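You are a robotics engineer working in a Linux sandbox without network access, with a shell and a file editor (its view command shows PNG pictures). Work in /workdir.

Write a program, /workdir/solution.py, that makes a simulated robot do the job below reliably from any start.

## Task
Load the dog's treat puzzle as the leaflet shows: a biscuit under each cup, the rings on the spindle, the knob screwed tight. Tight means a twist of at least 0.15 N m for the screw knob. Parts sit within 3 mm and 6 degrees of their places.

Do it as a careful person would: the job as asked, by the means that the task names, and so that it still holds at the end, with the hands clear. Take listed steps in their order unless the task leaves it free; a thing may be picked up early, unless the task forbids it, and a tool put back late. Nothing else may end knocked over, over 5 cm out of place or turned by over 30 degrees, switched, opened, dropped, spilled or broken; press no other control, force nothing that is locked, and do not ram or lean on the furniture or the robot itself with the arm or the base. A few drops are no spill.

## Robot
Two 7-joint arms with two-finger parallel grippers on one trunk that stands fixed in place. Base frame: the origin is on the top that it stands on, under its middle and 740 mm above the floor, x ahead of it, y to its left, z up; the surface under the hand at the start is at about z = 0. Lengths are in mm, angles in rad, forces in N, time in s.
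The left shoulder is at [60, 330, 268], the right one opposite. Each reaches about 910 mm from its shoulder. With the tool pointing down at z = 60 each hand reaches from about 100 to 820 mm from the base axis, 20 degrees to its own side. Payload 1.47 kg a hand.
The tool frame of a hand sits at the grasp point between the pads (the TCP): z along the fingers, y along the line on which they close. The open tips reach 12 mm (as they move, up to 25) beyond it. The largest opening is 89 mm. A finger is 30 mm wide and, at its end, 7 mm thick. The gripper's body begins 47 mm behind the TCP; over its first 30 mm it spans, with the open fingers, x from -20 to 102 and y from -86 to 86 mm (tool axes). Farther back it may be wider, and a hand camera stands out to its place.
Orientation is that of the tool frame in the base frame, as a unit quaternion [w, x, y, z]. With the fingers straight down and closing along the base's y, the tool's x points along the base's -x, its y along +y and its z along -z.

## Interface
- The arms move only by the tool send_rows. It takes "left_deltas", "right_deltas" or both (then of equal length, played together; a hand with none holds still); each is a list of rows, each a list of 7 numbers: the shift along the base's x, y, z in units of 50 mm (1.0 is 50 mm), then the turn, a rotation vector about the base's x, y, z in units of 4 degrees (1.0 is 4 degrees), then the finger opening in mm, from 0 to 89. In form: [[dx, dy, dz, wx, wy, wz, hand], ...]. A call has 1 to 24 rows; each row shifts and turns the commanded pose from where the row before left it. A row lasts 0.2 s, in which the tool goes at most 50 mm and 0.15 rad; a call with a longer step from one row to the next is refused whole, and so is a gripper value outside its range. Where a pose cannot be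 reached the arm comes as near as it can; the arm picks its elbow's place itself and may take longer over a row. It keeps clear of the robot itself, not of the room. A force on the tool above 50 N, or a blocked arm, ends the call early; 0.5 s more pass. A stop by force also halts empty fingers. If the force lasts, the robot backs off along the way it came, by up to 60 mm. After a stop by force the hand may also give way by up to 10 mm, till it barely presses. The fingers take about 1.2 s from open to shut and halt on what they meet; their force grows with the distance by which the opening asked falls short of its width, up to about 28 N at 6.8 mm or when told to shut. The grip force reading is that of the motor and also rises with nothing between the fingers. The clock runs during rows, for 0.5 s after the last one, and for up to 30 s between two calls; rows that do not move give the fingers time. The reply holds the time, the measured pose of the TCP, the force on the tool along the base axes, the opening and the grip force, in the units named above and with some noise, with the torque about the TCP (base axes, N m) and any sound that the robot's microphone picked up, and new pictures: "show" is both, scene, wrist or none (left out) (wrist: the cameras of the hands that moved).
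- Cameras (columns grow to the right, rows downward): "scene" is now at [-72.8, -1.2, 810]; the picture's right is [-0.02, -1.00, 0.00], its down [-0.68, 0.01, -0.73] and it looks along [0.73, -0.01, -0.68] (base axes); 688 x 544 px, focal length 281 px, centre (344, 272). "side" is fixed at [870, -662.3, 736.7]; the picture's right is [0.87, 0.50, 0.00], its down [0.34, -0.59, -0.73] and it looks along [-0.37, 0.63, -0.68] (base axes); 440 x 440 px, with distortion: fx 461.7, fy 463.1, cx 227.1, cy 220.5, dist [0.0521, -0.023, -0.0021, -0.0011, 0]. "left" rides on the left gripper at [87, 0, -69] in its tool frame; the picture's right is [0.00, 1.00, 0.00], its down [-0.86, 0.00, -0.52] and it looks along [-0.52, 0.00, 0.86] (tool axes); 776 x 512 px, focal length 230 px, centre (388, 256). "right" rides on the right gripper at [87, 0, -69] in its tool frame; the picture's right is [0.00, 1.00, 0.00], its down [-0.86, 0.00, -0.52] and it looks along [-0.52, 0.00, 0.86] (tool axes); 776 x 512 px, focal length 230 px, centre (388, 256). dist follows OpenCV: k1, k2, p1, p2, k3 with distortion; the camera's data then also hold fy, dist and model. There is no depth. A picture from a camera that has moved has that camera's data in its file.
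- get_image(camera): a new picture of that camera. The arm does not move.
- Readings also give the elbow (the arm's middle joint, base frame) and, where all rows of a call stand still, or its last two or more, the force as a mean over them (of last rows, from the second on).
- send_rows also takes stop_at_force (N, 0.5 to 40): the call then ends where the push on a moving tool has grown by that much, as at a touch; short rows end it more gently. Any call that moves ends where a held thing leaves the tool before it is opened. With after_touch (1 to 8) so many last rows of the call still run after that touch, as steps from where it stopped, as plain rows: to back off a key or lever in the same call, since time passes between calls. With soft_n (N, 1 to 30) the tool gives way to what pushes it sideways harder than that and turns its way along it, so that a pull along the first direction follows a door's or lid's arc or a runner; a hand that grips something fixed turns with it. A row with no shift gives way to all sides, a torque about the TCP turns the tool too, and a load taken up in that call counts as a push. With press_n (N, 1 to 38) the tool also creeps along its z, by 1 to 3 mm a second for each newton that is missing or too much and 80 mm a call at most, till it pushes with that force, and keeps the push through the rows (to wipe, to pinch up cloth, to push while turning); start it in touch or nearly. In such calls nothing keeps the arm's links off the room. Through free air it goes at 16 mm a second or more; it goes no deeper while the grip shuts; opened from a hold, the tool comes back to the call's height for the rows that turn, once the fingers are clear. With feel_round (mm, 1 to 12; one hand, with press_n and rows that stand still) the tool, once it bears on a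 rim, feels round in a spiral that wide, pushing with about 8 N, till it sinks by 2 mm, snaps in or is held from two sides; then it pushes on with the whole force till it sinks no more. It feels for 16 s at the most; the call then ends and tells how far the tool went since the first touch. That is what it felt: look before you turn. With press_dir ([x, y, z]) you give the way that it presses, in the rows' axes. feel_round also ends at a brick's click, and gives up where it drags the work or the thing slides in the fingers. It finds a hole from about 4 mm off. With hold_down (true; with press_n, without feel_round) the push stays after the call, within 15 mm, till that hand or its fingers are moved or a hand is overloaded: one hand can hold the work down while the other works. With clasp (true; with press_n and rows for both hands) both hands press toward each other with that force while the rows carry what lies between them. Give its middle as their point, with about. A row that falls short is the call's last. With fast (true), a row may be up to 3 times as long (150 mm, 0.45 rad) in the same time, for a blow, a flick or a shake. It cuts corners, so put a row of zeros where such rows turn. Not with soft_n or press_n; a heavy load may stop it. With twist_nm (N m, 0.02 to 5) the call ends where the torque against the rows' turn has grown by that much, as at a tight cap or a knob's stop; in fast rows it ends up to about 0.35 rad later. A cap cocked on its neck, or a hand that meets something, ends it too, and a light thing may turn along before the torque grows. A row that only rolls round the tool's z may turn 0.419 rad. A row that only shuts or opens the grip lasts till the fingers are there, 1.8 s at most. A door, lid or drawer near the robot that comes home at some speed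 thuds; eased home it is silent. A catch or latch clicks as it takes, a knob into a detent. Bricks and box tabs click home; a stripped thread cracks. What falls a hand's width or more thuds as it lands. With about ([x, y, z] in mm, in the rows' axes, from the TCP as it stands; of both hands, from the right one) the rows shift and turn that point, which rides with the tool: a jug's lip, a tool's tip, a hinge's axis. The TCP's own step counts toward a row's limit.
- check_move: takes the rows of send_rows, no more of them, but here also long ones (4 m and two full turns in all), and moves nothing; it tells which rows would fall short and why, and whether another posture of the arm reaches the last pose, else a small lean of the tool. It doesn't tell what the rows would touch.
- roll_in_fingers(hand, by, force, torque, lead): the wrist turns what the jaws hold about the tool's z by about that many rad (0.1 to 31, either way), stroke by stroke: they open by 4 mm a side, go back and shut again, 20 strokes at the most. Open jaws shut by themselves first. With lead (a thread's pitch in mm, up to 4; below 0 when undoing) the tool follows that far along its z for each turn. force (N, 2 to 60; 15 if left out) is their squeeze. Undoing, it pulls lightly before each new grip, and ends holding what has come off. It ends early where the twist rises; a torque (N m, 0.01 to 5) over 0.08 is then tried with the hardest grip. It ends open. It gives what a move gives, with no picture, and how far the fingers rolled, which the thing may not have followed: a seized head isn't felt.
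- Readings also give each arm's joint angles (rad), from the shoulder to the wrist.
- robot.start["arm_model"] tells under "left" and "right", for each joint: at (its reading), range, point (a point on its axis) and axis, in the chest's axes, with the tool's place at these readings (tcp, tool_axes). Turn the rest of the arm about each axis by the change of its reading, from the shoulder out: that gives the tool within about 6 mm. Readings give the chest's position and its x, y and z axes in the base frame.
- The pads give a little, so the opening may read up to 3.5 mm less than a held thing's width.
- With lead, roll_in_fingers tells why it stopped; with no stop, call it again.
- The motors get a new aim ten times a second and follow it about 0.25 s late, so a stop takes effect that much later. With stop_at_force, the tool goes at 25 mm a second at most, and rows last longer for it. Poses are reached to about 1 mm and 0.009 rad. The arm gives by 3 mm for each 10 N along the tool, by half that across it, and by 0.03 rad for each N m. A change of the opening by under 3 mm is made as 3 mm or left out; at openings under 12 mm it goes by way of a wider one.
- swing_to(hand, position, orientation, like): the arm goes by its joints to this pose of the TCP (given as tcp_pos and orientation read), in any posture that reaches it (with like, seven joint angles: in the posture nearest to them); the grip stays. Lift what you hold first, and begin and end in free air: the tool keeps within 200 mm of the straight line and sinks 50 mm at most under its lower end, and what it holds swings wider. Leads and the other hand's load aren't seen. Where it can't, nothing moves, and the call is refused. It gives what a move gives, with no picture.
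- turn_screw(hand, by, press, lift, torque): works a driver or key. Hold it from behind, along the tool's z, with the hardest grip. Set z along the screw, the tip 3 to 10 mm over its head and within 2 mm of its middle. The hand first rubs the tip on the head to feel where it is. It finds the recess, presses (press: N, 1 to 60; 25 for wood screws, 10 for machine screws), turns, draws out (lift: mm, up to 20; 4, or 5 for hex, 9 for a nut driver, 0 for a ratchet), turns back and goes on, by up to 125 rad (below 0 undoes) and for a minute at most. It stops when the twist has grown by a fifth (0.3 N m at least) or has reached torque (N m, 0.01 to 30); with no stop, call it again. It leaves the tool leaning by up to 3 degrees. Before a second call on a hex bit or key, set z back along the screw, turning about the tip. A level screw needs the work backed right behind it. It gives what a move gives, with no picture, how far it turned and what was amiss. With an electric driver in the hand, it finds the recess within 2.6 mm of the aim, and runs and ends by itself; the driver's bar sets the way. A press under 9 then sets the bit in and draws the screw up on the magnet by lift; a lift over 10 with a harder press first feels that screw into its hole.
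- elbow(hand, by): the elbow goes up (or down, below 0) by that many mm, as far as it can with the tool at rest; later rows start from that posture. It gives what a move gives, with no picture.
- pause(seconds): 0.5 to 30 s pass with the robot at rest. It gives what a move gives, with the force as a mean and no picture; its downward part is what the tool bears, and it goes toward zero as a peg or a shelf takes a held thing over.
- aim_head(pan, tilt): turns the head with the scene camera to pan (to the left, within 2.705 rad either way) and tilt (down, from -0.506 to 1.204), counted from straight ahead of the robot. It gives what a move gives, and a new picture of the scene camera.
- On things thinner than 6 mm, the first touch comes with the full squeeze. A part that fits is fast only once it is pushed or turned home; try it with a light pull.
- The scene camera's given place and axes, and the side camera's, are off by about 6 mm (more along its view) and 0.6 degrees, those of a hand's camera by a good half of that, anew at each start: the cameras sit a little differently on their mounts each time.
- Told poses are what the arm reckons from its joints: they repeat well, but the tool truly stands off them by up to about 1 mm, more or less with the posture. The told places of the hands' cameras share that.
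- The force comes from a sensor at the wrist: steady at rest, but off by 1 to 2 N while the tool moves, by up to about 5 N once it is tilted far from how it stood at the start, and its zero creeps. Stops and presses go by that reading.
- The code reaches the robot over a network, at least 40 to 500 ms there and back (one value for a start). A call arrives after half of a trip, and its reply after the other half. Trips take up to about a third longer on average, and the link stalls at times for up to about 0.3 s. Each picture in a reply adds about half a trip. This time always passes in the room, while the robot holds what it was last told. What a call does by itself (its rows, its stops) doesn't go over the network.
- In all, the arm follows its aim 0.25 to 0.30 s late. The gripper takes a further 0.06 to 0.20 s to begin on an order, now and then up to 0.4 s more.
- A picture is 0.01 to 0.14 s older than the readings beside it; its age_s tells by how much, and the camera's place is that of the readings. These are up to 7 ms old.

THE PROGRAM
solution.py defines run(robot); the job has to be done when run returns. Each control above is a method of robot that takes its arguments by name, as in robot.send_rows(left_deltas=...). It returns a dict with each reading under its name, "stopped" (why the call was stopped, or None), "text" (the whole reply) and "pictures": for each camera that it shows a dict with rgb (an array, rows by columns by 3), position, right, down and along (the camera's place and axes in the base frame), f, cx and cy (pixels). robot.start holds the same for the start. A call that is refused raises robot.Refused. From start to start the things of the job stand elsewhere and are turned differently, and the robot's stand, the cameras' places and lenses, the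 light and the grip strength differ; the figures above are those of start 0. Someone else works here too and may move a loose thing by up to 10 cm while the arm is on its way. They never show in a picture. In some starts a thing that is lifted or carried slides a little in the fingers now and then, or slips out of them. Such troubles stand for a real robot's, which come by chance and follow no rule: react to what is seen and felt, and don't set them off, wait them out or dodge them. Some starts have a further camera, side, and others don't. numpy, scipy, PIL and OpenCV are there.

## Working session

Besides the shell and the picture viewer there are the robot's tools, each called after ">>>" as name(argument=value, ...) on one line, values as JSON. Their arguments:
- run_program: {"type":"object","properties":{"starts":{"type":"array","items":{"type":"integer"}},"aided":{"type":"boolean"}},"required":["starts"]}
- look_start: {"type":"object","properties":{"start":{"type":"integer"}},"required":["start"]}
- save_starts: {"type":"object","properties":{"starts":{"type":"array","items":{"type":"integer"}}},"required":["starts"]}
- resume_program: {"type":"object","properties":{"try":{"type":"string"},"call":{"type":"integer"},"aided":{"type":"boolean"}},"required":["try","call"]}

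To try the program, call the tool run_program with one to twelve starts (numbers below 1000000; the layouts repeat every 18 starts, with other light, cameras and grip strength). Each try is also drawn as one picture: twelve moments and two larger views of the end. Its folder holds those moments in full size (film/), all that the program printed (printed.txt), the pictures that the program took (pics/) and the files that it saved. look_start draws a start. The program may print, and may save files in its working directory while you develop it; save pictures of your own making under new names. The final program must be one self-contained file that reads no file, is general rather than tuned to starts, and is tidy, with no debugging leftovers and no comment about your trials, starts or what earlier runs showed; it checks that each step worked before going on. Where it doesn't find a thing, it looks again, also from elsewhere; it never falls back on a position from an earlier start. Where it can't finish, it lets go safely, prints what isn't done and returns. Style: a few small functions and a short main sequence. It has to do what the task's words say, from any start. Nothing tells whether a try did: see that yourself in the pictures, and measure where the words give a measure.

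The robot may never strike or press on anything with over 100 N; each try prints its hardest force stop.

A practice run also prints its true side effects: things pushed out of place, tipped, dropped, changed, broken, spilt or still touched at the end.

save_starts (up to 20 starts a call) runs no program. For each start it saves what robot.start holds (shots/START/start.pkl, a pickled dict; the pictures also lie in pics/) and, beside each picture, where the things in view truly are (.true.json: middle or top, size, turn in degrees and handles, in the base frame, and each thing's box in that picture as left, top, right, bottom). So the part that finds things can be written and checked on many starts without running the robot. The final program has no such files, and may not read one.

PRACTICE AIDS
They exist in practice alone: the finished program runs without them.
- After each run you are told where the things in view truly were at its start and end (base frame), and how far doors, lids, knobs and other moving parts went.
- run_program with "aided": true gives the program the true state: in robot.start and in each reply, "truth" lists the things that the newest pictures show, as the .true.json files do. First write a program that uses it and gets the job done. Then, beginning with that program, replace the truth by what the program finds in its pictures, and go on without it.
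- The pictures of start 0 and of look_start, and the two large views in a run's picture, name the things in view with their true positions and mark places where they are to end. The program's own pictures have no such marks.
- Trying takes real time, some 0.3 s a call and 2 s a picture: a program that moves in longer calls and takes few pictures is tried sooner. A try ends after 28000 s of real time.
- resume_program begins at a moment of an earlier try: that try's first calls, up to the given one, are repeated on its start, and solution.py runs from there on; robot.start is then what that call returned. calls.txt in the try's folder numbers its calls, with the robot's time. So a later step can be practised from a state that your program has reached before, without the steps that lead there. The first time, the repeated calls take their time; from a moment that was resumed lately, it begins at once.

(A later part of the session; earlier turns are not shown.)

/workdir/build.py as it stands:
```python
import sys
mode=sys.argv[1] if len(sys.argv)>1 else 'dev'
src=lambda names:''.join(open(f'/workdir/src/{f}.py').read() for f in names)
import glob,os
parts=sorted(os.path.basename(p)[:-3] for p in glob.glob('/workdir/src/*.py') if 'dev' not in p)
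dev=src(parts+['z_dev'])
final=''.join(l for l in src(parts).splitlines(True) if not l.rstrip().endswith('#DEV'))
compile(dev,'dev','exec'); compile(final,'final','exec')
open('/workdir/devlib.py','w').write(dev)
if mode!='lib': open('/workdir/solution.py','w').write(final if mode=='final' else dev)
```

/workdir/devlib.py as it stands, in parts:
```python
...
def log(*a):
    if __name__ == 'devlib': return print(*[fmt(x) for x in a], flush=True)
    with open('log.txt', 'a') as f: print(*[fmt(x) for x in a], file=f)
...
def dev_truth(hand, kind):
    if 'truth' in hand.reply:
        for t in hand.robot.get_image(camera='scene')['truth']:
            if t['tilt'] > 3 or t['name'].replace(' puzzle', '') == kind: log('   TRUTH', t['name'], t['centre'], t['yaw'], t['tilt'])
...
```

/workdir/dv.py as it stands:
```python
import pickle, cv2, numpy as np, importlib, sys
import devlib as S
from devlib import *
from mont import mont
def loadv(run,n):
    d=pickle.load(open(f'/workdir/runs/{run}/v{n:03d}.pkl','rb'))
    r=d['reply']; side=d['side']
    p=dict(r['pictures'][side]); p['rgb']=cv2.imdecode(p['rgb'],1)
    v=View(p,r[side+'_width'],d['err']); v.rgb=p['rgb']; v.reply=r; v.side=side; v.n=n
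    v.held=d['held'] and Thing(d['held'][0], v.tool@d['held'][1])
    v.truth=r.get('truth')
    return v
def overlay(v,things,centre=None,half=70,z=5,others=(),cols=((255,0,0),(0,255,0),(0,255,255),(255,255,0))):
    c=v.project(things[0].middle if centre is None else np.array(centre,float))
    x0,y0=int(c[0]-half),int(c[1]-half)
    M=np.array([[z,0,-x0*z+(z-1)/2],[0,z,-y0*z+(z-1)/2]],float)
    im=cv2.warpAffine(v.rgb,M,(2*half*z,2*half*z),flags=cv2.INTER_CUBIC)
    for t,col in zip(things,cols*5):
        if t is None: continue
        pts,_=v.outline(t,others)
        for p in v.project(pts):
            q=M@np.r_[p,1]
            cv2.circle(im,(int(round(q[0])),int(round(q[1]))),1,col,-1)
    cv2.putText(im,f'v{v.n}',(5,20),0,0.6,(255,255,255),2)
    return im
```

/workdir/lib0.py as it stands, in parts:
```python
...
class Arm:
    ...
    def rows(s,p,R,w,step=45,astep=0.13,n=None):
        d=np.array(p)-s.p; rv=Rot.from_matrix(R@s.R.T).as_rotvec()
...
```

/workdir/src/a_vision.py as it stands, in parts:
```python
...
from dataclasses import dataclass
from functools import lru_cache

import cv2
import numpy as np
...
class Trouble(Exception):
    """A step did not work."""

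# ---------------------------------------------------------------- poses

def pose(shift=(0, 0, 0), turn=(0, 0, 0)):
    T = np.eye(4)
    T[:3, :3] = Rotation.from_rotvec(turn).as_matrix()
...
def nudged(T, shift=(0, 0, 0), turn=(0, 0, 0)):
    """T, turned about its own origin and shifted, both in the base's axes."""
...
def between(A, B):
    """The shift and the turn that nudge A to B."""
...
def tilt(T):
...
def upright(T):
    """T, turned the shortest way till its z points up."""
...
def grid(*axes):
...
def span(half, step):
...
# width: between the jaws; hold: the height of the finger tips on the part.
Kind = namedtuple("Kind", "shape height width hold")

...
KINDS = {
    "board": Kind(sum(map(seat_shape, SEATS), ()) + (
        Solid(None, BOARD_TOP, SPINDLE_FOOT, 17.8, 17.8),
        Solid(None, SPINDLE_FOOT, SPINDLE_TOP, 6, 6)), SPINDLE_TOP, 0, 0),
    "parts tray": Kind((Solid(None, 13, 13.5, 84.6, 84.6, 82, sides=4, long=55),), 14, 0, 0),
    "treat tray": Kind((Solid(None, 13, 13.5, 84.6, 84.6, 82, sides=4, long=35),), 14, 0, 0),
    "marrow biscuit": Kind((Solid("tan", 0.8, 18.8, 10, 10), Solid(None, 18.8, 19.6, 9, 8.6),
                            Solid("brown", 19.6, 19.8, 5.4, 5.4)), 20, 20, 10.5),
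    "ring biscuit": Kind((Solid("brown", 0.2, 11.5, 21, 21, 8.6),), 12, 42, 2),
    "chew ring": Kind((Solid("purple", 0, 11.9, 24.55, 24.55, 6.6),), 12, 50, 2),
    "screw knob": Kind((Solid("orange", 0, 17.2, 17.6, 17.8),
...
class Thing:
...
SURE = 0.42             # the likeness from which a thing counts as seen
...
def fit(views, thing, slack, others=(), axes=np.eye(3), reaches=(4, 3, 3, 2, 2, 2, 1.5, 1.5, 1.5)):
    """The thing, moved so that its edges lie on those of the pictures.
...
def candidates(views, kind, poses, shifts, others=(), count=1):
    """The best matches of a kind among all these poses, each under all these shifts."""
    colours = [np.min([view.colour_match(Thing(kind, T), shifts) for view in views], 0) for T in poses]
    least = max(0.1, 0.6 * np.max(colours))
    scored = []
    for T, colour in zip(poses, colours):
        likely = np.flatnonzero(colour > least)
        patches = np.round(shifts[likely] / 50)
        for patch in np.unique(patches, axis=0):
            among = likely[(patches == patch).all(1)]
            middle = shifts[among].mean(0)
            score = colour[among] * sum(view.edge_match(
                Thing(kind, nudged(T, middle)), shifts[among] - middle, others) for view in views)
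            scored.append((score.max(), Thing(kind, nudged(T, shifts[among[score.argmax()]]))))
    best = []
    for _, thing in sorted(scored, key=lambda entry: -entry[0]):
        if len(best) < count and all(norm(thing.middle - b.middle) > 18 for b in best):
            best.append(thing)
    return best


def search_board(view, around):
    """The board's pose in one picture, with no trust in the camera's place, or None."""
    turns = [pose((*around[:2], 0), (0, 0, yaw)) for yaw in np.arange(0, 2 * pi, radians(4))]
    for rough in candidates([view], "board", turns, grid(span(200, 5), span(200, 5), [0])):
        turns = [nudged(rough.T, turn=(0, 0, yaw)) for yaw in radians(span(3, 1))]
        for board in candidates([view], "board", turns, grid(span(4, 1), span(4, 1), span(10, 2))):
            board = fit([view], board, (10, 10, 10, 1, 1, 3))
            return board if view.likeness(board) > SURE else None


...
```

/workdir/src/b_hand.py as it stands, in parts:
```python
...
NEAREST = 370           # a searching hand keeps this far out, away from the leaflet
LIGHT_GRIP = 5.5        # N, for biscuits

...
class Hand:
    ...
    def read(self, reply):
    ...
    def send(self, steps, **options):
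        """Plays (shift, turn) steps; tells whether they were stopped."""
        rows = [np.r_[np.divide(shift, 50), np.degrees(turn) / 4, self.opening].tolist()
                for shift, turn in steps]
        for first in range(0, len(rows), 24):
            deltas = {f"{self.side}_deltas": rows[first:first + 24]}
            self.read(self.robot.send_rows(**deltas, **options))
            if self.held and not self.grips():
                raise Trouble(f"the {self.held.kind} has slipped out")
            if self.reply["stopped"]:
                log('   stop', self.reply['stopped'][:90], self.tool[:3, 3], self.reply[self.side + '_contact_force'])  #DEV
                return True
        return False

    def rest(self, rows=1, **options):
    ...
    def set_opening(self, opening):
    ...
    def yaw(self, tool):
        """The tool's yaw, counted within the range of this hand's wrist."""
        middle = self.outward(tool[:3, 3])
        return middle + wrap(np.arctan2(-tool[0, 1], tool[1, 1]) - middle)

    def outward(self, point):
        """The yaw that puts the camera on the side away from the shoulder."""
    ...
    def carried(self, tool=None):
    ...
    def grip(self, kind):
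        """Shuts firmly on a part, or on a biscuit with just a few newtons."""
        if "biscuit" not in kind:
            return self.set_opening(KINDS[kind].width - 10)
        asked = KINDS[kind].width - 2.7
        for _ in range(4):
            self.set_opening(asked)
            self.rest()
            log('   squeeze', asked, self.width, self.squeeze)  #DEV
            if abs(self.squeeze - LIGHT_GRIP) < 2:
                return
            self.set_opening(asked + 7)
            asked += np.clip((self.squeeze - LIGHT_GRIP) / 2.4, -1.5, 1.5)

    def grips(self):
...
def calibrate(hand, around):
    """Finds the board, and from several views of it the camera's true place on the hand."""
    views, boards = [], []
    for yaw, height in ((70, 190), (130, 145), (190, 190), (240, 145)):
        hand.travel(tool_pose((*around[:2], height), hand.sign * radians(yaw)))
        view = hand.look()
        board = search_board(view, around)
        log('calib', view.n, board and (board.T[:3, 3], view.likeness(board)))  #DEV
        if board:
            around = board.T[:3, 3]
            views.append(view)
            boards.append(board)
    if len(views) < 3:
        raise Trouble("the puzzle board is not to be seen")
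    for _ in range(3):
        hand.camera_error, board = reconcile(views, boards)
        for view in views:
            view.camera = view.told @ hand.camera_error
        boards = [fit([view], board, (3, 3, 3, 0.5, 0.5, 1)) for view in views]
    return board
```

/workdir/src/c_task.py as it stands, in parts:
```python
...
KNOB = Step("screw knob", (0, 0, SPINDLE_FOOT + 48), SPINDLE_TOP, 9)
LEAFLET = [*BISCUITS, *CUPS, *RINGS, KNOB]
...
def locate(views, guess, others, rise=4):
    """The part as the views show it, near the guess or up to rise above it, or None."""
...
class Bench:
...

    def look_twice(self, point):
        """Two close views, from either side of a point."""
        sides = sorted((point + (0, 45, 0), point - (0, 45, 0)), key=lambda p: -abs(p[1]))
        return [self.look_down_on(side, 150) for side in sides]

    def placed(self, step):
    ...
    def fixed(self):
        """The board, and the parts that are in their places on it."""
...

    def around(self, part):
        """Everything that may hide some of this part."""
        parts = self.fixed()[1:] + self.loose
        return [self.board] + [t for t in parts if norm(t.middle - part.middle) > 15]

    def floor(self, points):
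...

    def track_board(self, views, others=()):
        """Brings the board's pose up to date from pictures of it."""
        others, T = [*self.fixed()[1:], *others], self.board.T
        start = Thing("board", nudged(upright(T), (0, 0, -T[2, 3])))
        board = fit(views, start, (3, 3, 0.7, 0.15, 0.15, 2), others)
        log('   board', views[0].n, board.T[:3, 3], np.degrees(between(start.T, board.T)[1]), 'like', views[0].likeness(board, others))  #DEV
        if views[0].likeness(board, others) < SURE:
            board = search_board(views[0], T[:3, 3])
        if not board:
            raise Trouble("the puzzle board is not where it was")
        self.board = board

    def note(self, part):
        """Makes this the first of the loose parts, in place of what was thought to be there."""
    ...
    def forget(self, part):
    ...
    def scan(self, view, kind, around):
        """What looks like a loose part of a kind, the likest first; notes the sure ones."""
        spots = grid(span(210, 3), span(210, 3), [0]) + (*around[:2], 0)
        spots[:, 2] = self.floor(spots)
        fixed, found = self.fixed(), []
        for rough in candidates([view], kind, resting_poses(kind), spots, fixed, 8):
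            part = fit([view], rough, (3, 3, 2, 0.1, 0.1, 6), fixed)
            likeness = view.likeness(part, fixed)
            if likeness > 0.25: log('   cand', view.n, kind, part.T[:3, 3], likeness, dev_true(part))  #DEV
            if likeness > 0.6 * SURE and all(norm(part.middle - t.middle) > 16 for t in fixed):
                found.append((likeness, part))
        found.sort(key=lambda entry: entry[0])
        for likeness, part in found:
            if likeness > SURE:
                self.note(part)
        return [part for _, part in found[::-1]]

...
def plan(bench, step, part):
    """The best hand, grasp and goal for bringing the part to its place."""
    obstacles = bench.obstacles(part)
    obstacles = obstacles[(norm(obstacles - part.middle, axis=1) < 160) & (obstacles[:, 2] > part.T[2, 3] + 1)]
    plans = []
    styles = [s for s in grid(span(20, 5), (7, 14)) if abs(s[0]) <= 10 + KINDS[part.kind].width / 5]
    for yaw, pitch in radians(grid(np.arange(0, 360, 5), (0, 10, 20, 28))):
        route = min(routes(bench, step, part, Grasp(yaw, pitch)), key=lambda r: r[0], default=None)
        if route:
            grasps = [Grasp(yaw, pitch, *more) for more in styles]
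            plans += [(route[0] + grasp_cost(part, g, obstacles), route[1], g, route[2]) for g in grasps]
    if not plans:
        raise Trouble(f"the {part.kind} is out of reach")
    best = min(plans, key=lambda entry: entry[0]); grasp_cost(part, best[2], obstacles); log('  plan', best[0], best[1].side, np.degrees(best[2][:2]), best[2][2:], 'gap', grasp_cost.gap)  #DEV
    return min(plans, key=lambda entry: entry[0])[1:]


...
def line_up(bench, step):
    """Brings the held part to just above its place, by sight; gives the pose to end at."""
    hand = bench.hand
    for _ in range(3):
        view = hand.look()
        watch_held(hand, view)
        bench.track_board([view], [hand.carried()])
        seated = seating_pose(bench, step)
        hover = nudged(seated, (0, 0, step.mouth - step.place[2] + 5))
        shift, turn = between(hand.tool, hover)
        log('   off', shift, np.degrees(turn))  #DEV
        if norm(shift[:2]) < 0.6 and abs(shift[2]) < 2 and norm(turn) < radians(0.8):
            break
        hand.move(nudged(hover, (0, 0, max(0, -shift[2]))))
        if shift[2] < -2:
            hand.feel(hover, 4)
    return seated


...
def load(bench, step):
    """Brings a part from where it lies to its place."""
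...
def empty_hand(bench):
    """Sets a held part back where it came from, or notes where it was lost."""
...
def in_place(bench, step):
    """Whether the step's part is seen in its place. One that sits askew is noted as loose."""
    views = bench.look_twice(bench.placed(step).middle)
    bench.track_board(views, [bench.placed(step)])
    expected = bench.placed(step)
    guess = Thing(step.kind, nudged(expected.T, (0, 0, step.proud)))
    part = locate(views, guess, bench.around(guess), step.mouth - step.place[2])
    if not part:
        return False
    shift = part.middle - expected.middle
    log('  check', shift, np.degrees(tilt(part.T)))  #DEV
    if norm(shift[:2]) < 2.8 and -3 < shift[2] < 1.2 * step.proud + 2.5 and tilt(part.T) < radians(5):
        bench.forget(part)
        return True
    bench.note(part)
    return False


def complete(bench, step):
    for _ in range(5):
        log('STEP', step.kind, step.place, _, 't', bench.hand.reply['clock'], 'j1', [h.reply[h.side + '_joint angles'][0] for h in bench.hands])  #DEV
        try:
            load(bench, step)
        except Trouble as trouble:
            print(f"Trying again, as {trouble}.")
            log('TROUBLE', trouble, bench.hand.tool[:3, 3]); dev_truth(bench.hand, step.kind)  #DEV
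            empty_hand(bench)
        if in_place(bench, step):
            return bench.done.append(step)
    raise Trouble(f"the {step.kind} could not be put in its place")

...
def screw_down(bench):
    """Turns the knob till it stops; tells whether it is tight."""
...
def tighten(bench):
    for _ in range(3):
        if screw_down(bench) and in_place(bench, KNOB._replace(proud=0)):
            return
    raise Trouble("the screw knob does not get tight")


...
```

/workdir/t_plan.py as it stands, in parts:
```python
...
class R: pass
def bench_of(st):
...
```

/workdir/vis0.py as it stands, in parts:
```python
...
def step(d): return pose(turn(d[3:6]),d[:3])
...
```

```bash
cd /workdir && cp -r src src_old2 && python3 - <<'E'
import re
def sub(f,a,b,n=1):
    s=open(f).read(); assert s.count(a)>=1,(f,a); assert n!=1 or s.count(a)==1,(f,a,s.count(a)); open(f,'w').write(s.replace(a,b))
A,B,C='src/a_vision.py','src/b_hand.py','src/c_task.py'
sub(B,'''        middle = self.outward(tool[:3, 3])
        return middle''','''        middle = self.sign * radians(150)
        return middle''')
sub(B,'''        """Shuts firmly on a part, or on a biscuit with just a few newtons."""
        if "biscuit" not in kind:
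            return self.set_opening(KINDS[kind].width - 10)
        asked = KINDS[kind].width - 2.7
        for _ in range(4):
            self.set_opening(asked)
            self.rest()
            log('   squeeze', asked, self.width, self.squeeze)  #DEV
            if abs(self.squeeze - LIGHT_GRIP) < 2:
                return
            self.set_opening(asked + 7)
            asked += np.clip((self.squeeze - LIGHT_GRIP) / 2.4, -1.5, 1.5)
''','''        """Shuts firmly on a hard part, and with just a few newtons on a soft one."""
        if not KINDS[kind].soft:
            return self.set_opening(KINDS[kind].width - 10)
        asked = KINDS[kind].width - 2.6
        for attempt in range(4):
            if attempt:
                asked += np.clip((self.squeeze - LIGHT_GRIP) / 3, -1.2, 1.2)
                self.set_opening(asked + 7)
            self.set_opening(asked)
            self.rest()
            log('   squeeze', asked, self.width, self.squeeze)  #DEV
            if abs(self.squeeze - LIGHT_GRIP) < 1.8:
                return
''')
sub(B,'LIGHT_GRIP = 5.5        # N, for biscuits','LIGHT_GRIP = 5.2        # N: it dents no biscuit and leaves a chew ring round')
sub(A,'Kind = namedtuple("Kind", "shape height width hold")','Kind = namedtuple("Kind", "shape height width hold soft", defaults=(0, 0, False))')
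sub(A,'SPINDLE_TOP, 0, 0),','SPINDLE_TOP),')
sub(A,'long=55),), 14, 0, 0)','long=55),), 14)')
sub(A,'long=35),), 14, 0, 0)','long=35),), 14)')
sub(A,'20, 20, 10.5),','20, 20, 10.5, True),')
sub(A,'12, 42, 2),','12, 42, 2, True),')
sub(A,'12, 50, 2),','12, 49.2, 2, True),')
sub(A,'''def search_board(view, around):
    """The board's pose in one picture, with no trust in the camera's place, or None."""
    turns = [pose((*around[:2], 0), (0, 0, yaw)) for yaw in np.arange(0, 2 * pi, radians(4))]
    for rough in candidates([view], "board", turns, grid(span(200, 5), span(200, 5), [0])):
        turns = [nudged(rough.T, turn=(0, 0, yaw)) for yaw in radians(span(3, 1))]
        for board in candidates([view], "board", turns, grid(span(4, 1), span(4, 1), span(10, 2))):
            board = fit([view], board, (10, 10, 10, 1, 1, 3))
            return board if view.likeness(board) > SURE else None
''','''def search_board(view, around, heights=(0,)):
    """The best guess, if there is any, at the board's pose near a point."""
    turns = [pose((*around[:2], 0), (0, 0, yaw)) for yaw in np.arange(0, 2 * pi, radians(4))]
    for rough in candidates([view], "board", turns, grid(span(200, 5), span(200, 5), [0])):
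        turns = [nudged(rough.T, turn=(0, 0, yaw)) for yaw in radians(span(3, 1))]
        yield from candidates([view], "board", turns, grid(span(6, 1), span(6, 1), heights))
''')
sub(B,'''        board = search_board(view, around)
        log('calib', view.n, board and (board.T[:3, 3], view.likeness(board)))  #DEV
        if board:
            around = board.T[:3, 3]
            views.append(view)
            boards.append(board)
''','''        for rough in search_board(view, around, span(10, 2)):
            board = fit([view], rough, (10, 10, 10, 1, 1, 3))
            log('calib', view.n, board.T[:3, 3], view.likeness(board))  #DEV
            if view.likeness(board) > SURE:
                around = board.T[:3, 3]
                views.append(view)
                boards.append(board)
''')
sub(C,'''    def track_board(self, views, others=()):
        """Brings the board's pose up to date from pictures of it."""
        others, T = [*self.fixed()[1:], *others], self.board.T
        start = Thing("board", nudged(upright(T), (0, 0, -T[2, 3])))
        board = fit(views, start, (3, 3, 0.7, 0.15, 0.15, 2), others)
        log('   board', views[0].n, board.T[:3, 3], np.degrees(between(start.T, board.T)[1]), 'like', views[0].likeness(board, others))  #DEV
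        if views[0].likeness(board, others) < SURE:
            board = search_board(views[0], T[:3, 3])
        if not board:
            raise Trouble("the puzzle board is not where it was")
        self.board = board
''','''    def track_board(self, views, steps=(), held=()):
        """Brings the board's pose up to date. These steps' parts may be on it already."""
        def refined(guess):
            T = nudged(upright(guess.T), (0, 0, -guess.T[2, 3]))
            others = [*held, *(Thing(s.kind, T @ pose(s.place)) for s in (*self.done, *steps))]
            board = fit(views, Thing("board", T), (3, 3, 0.7, 0.15, 0.15, 2), others)
            log('   board', views[0].n, board.T[:3, 3], np.degrees(between(T, board.T)[1]), 'like', views[0].likeness(board, others))  #DEV
            return views[0].likeness(board, others), board

        found = [refined(self.board)]
        if found[0][0] < SURE + 0.1:
            found += map(refined, search_board(views[0], self.board.middle))
        likeness, board = max(found, key=first)
        if likeness < SURE:
            raise Trouble("the puzzle board is not where it was")
        self.board = board
''')
sub(C,'bench.track_board([view], [hand.carried()])','bench.track_board([view], held=[hand.carried()])')
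sub(C,'bench.track_board(views, [bench.placed(step)])','bench.track_board(views, [step])')
sub(A,'from functools import lru_cache\n','from functools import lru_cache\nfrom operator import itemgetter\n')
sub(A,'''# ---------------------------------------------------------------- poses
''','''first = itemgetter(0)


# ---------------------------------------------------------------- poses
''')
sub(B,'''        for first in range(0, len(rows), 24):
            deltas = {f"{self.side}_deltas": rows[first:first + 24]}''','''        for n in range(0, len(rows), 24):
            deltas = {f"{self.side}_deltas": rows[n:n + 24]}''')
sub(A,'sorted(scored, key=lambda entry: -entry[0])','sorted(scored, key=first, reverse=True)')
sub(C,'key=lambda entry: entry[0]','key=first',0)
sub(C,'key=lambda r: r[0]','key=first')
sub(C,'''        found.sort(key=first)
        for likeness, part in found:
            if likeness > SURE:
                self.note(part)
        return [part for _, part in found[::-1]]
''','''        found.sort(key=first, reverse=True)
        wanted = sum(step.kind == kind for step in LEAFLET if step not in self.done)
        for likeness, part in found[:wanted][::-1]:
            if likeness > SURE + 0.1:
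                self.note(part)
        return [part for _, part in found]
''')
E
python3 build.py lib; cat t_plan.py | head -40; python3 - <<'E'
import pickle,glob,numpy as np
from scipy.spatial.transform import Rotation as R
for f in sorted(glob.glob('/workdir/shots/*/start.pkl'),key=lambda f:int(f.split('/')[-2])):
    r=pickle.load(open(f,'rb'))
    o=[]
    for s in ('left','right'):
        w,x,y,z=r[s+'_orientation']; M=R.from_quat((x,y,z,w)).as_matrix()
        o+=[np.round(r[s+'_tcp_pos']).astype(int).tolist(), round(np.degrees(np.arctan2(-M[0,1],M[1,1]))), round(np.degrees(np.arccos(-M[2,2])))]
    print(f.split('/')[-2],*o, end=' | ')
E
```

```text
from dv import *
import json,pickle,time,glob
class R: pass
def bench_of(st):
    r=R(); r.start=pickle.load(open(f'shots/{st}/start.pkl','rb'))
    b=Bench(r); th={}
    for f in glob.glob(f'shots/{st}/pics/*.true.json'):
        for t in json.load(open(f))['things']: th[(t['name'],tuple(t['centre']))]=t
    for t in th.values():
        k=t['name'].replace(' puzzle','').replace('puzzle ','')
        if k not in KINDS: continue
        T=Thing(k,pose((*t['centre'][:2],t['foot_top_z'][0]),(0,0,radians(t['yaw']))))
        if k=='board': b.board=T
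        elif 'tray' in k: b.trays.append(T)
        else: b.loose.append(T)
    return b
if __name__=='__main__':
  for st in map(int,sys.argv[1:]):
    b=bench_of(st); print('start',st,len(b.loose),len(b.trays))
    for step in LEAFLET:
        ps=[t for t in b.loose if t.kind==step.kind]
        if not ps: print('none',step.kind); continue
        p=ps[0]; t0=time.time(); print(step.kind,p.T[:2,3],end=' ')
        try: h,g,goal=plan(b,step,p)
        except Trouble as e: print(e); continue
        b.forget(p); hr=headroom(b,p,goal); b.done.append(step)
    print(time.time()-t0,hr)
0 [367, 137, 337] 0 0 [383, -259, 342] 0 0 | 1 [380, 96, 332] 0 0 [430, -172, 248] 0 0 | 2 [454, 87, 260] 0 0 [413, -208, 274] 0 0 | 3 [381, 93, 326] 0 0 [413, -208, 248] 0 0 | 4 [372, 121, 350] 0 0 [405, -225, 312] 0 0 | 5 [381, 93, 346] 0 0 [418, -200, 302] 0 0 | 6 [372, 124, 340] 0 0 [381, -263, 299] 0 0 | 7 [382, 84, 301] 0 0 [347, -183, 334] 0 0 | 8 [436, 155, 300] 0 0 [335, -203, 352] 0 0 | 9 [372, 122, 346] 0 0 [378, -267, 301] 0 0 | 10 [381, 87, 322] 0 0 [411, -213, 252] 0 0 | 11 [455, 81, 247] 0 0 [444, -334, 273] 0 0 | 12 [504, 108, 247] 0 0 [347, -181, 338] 0 0 | 13 [382, 87, 295] 0 0 [403, -227, 291] 0 0 | 14 [387, 57, 327] 0 0 [399, -235, 313] 0 0 | 15 [375, 110, 306] 0 0 [397, -238, 336] 0 0 | 16 [437, 155, 273] 0 0 [399, -235, 298] 0 0 | 17 [386, 65, 335] 0 0 [468, -306, 266] 0 0 | 18 [380, 96, 339] 0 0 [382, -261, 332] 0 0 | 19 [377, 105, 319] 0 0 [423, -187, 275] 0 0 | 20 [384, 78, 330] 0 0 [405, -224, 289] 0 0 | 21 [376, 109, 323] 0 0 [350, -176, 332] 0 0 | 22 [433, 162, 258] 0 0 [406, -222, 294] 0 0 | 23 [377, 106, 331] 0 0 [400, -232, 303] 0 0 | 24 [448, 117, 262] 0 0 [413, -208, 255] 0 0 | 25 [439, 146, 255] 0 0 [405, -224, 327] 0 0 | 26 [380, 94, 324] 0 0 [486, -268, 252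] 0 0 | 27 [382, 83, 350] 0 0 [332, -209, 355] 0 0 | 28 [438, 147, 264] 0 0 [488, -339, 269] 0 0 | <stdin>:8: RuntimeWarning: invalid value encountered in arccos
Traceback (most recent call last):
  File "<stdin>", line 8, in <module>
ValueError: cannot convert float NaN to integer
```

```bash
cd /workdir && python3 - <<'E'
def sub(f,a,b,n=1):
    s=open(f).read(); assert s.count(a)>=1,(f,a); assert n!=1 or s.count(a)==1,(f,a,s.count(a)); open(f,'w').write(s.replace(a,b))
A,B,C='src/a_vision.py','src/b_hand.py','src/c_task.py'
sub(C,'''    def look_twice(self, point):
        """Two close views, from either side of a point."""
        sides = sorted((point + (0, 45, 0), point - (0, 45, 0)), key=lambda p: -abs(p[1]))
''','''    def look_twice(self, point, aside=(0, 45, 0)):
        """Two close views, from either side of a point."""
        sides = sorted((point + aside, point - aside), key=lambda p: -abs(p[1]))
''')
sub(C,'''    views = bench.look_twice(bench.placed(step).middle)
    bench.track_board(views, [step])
    expected = bench.placed(step)
    guess = Thing(step.kind, nudged(expected.T, (0, 0, step.proud)))
    part = locate(views, guess, bench.around(guess), step.mouth - step.place[2])
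    if not part:
        return False
    shift = part.middle - expected.middle
    log('  check', shift, np.degrees(tilt(part.T)))  #DEV
    if norm(shift[:2]) < 2.8 and -3 < shift[2] < 1.2 * step.proud + 2.5 and tilt(part.T) < radians(5):
        bench.forget(part)
        return True
    bench.note(part)
    return False


def complete(bench, step):
    for _ in range(5):
        log('STEP', step.kind, step.place, _, 't', bench.hand.reply['clock'], 'j1', [h.reply[h.side + '_joint angles'][0] for h in bench.hands])  #DEV
        try:
            load(bench, step)
        except Trouble as trouble:
            print(f"Trying again, as {trouble}.")
            log('TROUBLE', trouble, bench.hand.tool[:3, 3]); dev_truth(bench.hand, step.kind)  #DEV
            empty_hand(bench)
        if in_place(bench, step):
            return bench.done.append(step)
''','''    for aside in ((0, 45, 0), (45, 0, 0)):
        views = bench.look_twice(bench.placed(step).middle, aside)
        bench.track_board(views, [step])
        expected = bench.placed(step)
        guess = Thing(step.kind, nudged(expected.T, (0, 0, step.proud)))
        part = locate(views, guess, bench.on_board(guess), step.mouth - step.place[2])
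        if part:
            shift = part.middle - expected.middle
            log('  check', shift, np.degrees(tilt(part.T)))  #DEV
            if (norm(shift[:2]) < 2.8 and -3 < shift[2] < 1.2 * step.proud + 2.5
                    and tilt(part.T) < radians(5)):
                bench.forget(part)
                return True
            bench.note(part)
    return False


def attempt(action, bench, *details):
    """What the action gives; after trouble None, with the hand empty again."""
    try:
        return action(bench, *details)
    except Trouble as trouble:
        print(f"Trying again, as {trouble}.")
        log('TROUBLE', trouble, bench.hand.tool[:3, 3]); dev_truth(bench.hand, details[0].kind if details else '')  #DEV
        empty_hand(bench)


def complete(bench, step):
    for _ in range(6):
        log('STEP', step.kind, step.place, _, 't', bench.hand.reply['clock'], 'j1', [h.reply[h.side + '_joint angles'][0] for h in bench.hands])  #DEV
        attempt(load, bench, step)
        if attempt(in_place, bench, step):
            return bench.done.append(step)
''')
sub(C,'''    def around(self, part):
        """Everything that may hide some of this part."""
        parts = self.fixed()[1:] + self.loose
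        return [self.board] + [t for t in parts if norm(t.middle - part.middle) > 15]
''','''    def on_board(self, part):
        """The board and its load, without this part."""
        return [t for t in self.fixed() if t is self.board or norm(t.middle - part.middle) > 10]

    def around(self, part):
        """Everything that may hide some of this part."""
        return self.on_board(part) + [t for t in self.loose if norm(t.middle - part.middle) > 18]
''')
sub(C,'''        if screw_down(bench) and in_place(bench, KNOB._replace(proud=0)):''','''        if attempt(screw_down, bench) and attempt(in_place, bench, KNOB._replace(proud=0)):''')
E
python3 build.py && cat > t_a.py <<'E'
from dv import *
import time
from t_plan import bench_of
b=bench_of(12); b.board=Thing('board',pose((543.38,-83.96,0),Rotation.from_matrix(b.board.T[:3,:3]).as_rotvec()))
print(np.degrees(Rotation.from_matrix(b.board.T[:3,:3]).as_rotvec()))
vs=[loadv('016_start12',n) for n in (101,102)]
print([t for t in vs[0].truth if 'board' in t['name']])
b.done=LEAFLET[:11]
T0=b.board.T
for d in ((0,0,0),(60,-70,0)):
    b.board=Thing('board',nudged(T0,d))
    t=time.process_time(); b.track_board(vs,[LEAFLET[11]]); print(time.process_time()-t)
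E
python3 t_a.py
```

```text
[ 0.  0. 21.]
[{'name': 'puzzle board', 'centre': [536.0, -83.0, 46.0], 'size': [300.0, 170.0, 91.0], 'yaw': 21.0, 'tilt': 0, 'foot_top_z': [0.0, 91.0]}]
   board 101 [541.64 -83.29 -0.52] [-0.08 0.03 -0.18] like 0.39
   board 101 [537.67 -82.23 0.01] [0.02 0.03 -0.25] like 0.80
3.071998548
   board 101 [603.16 -154.20 0.09] [-0.00 0.00 0.02] like 0.00
   board 101 [537.67 -82.23 0.01] [0.02 0.03 -0.25] like 0.80
3.0846051689999996
```

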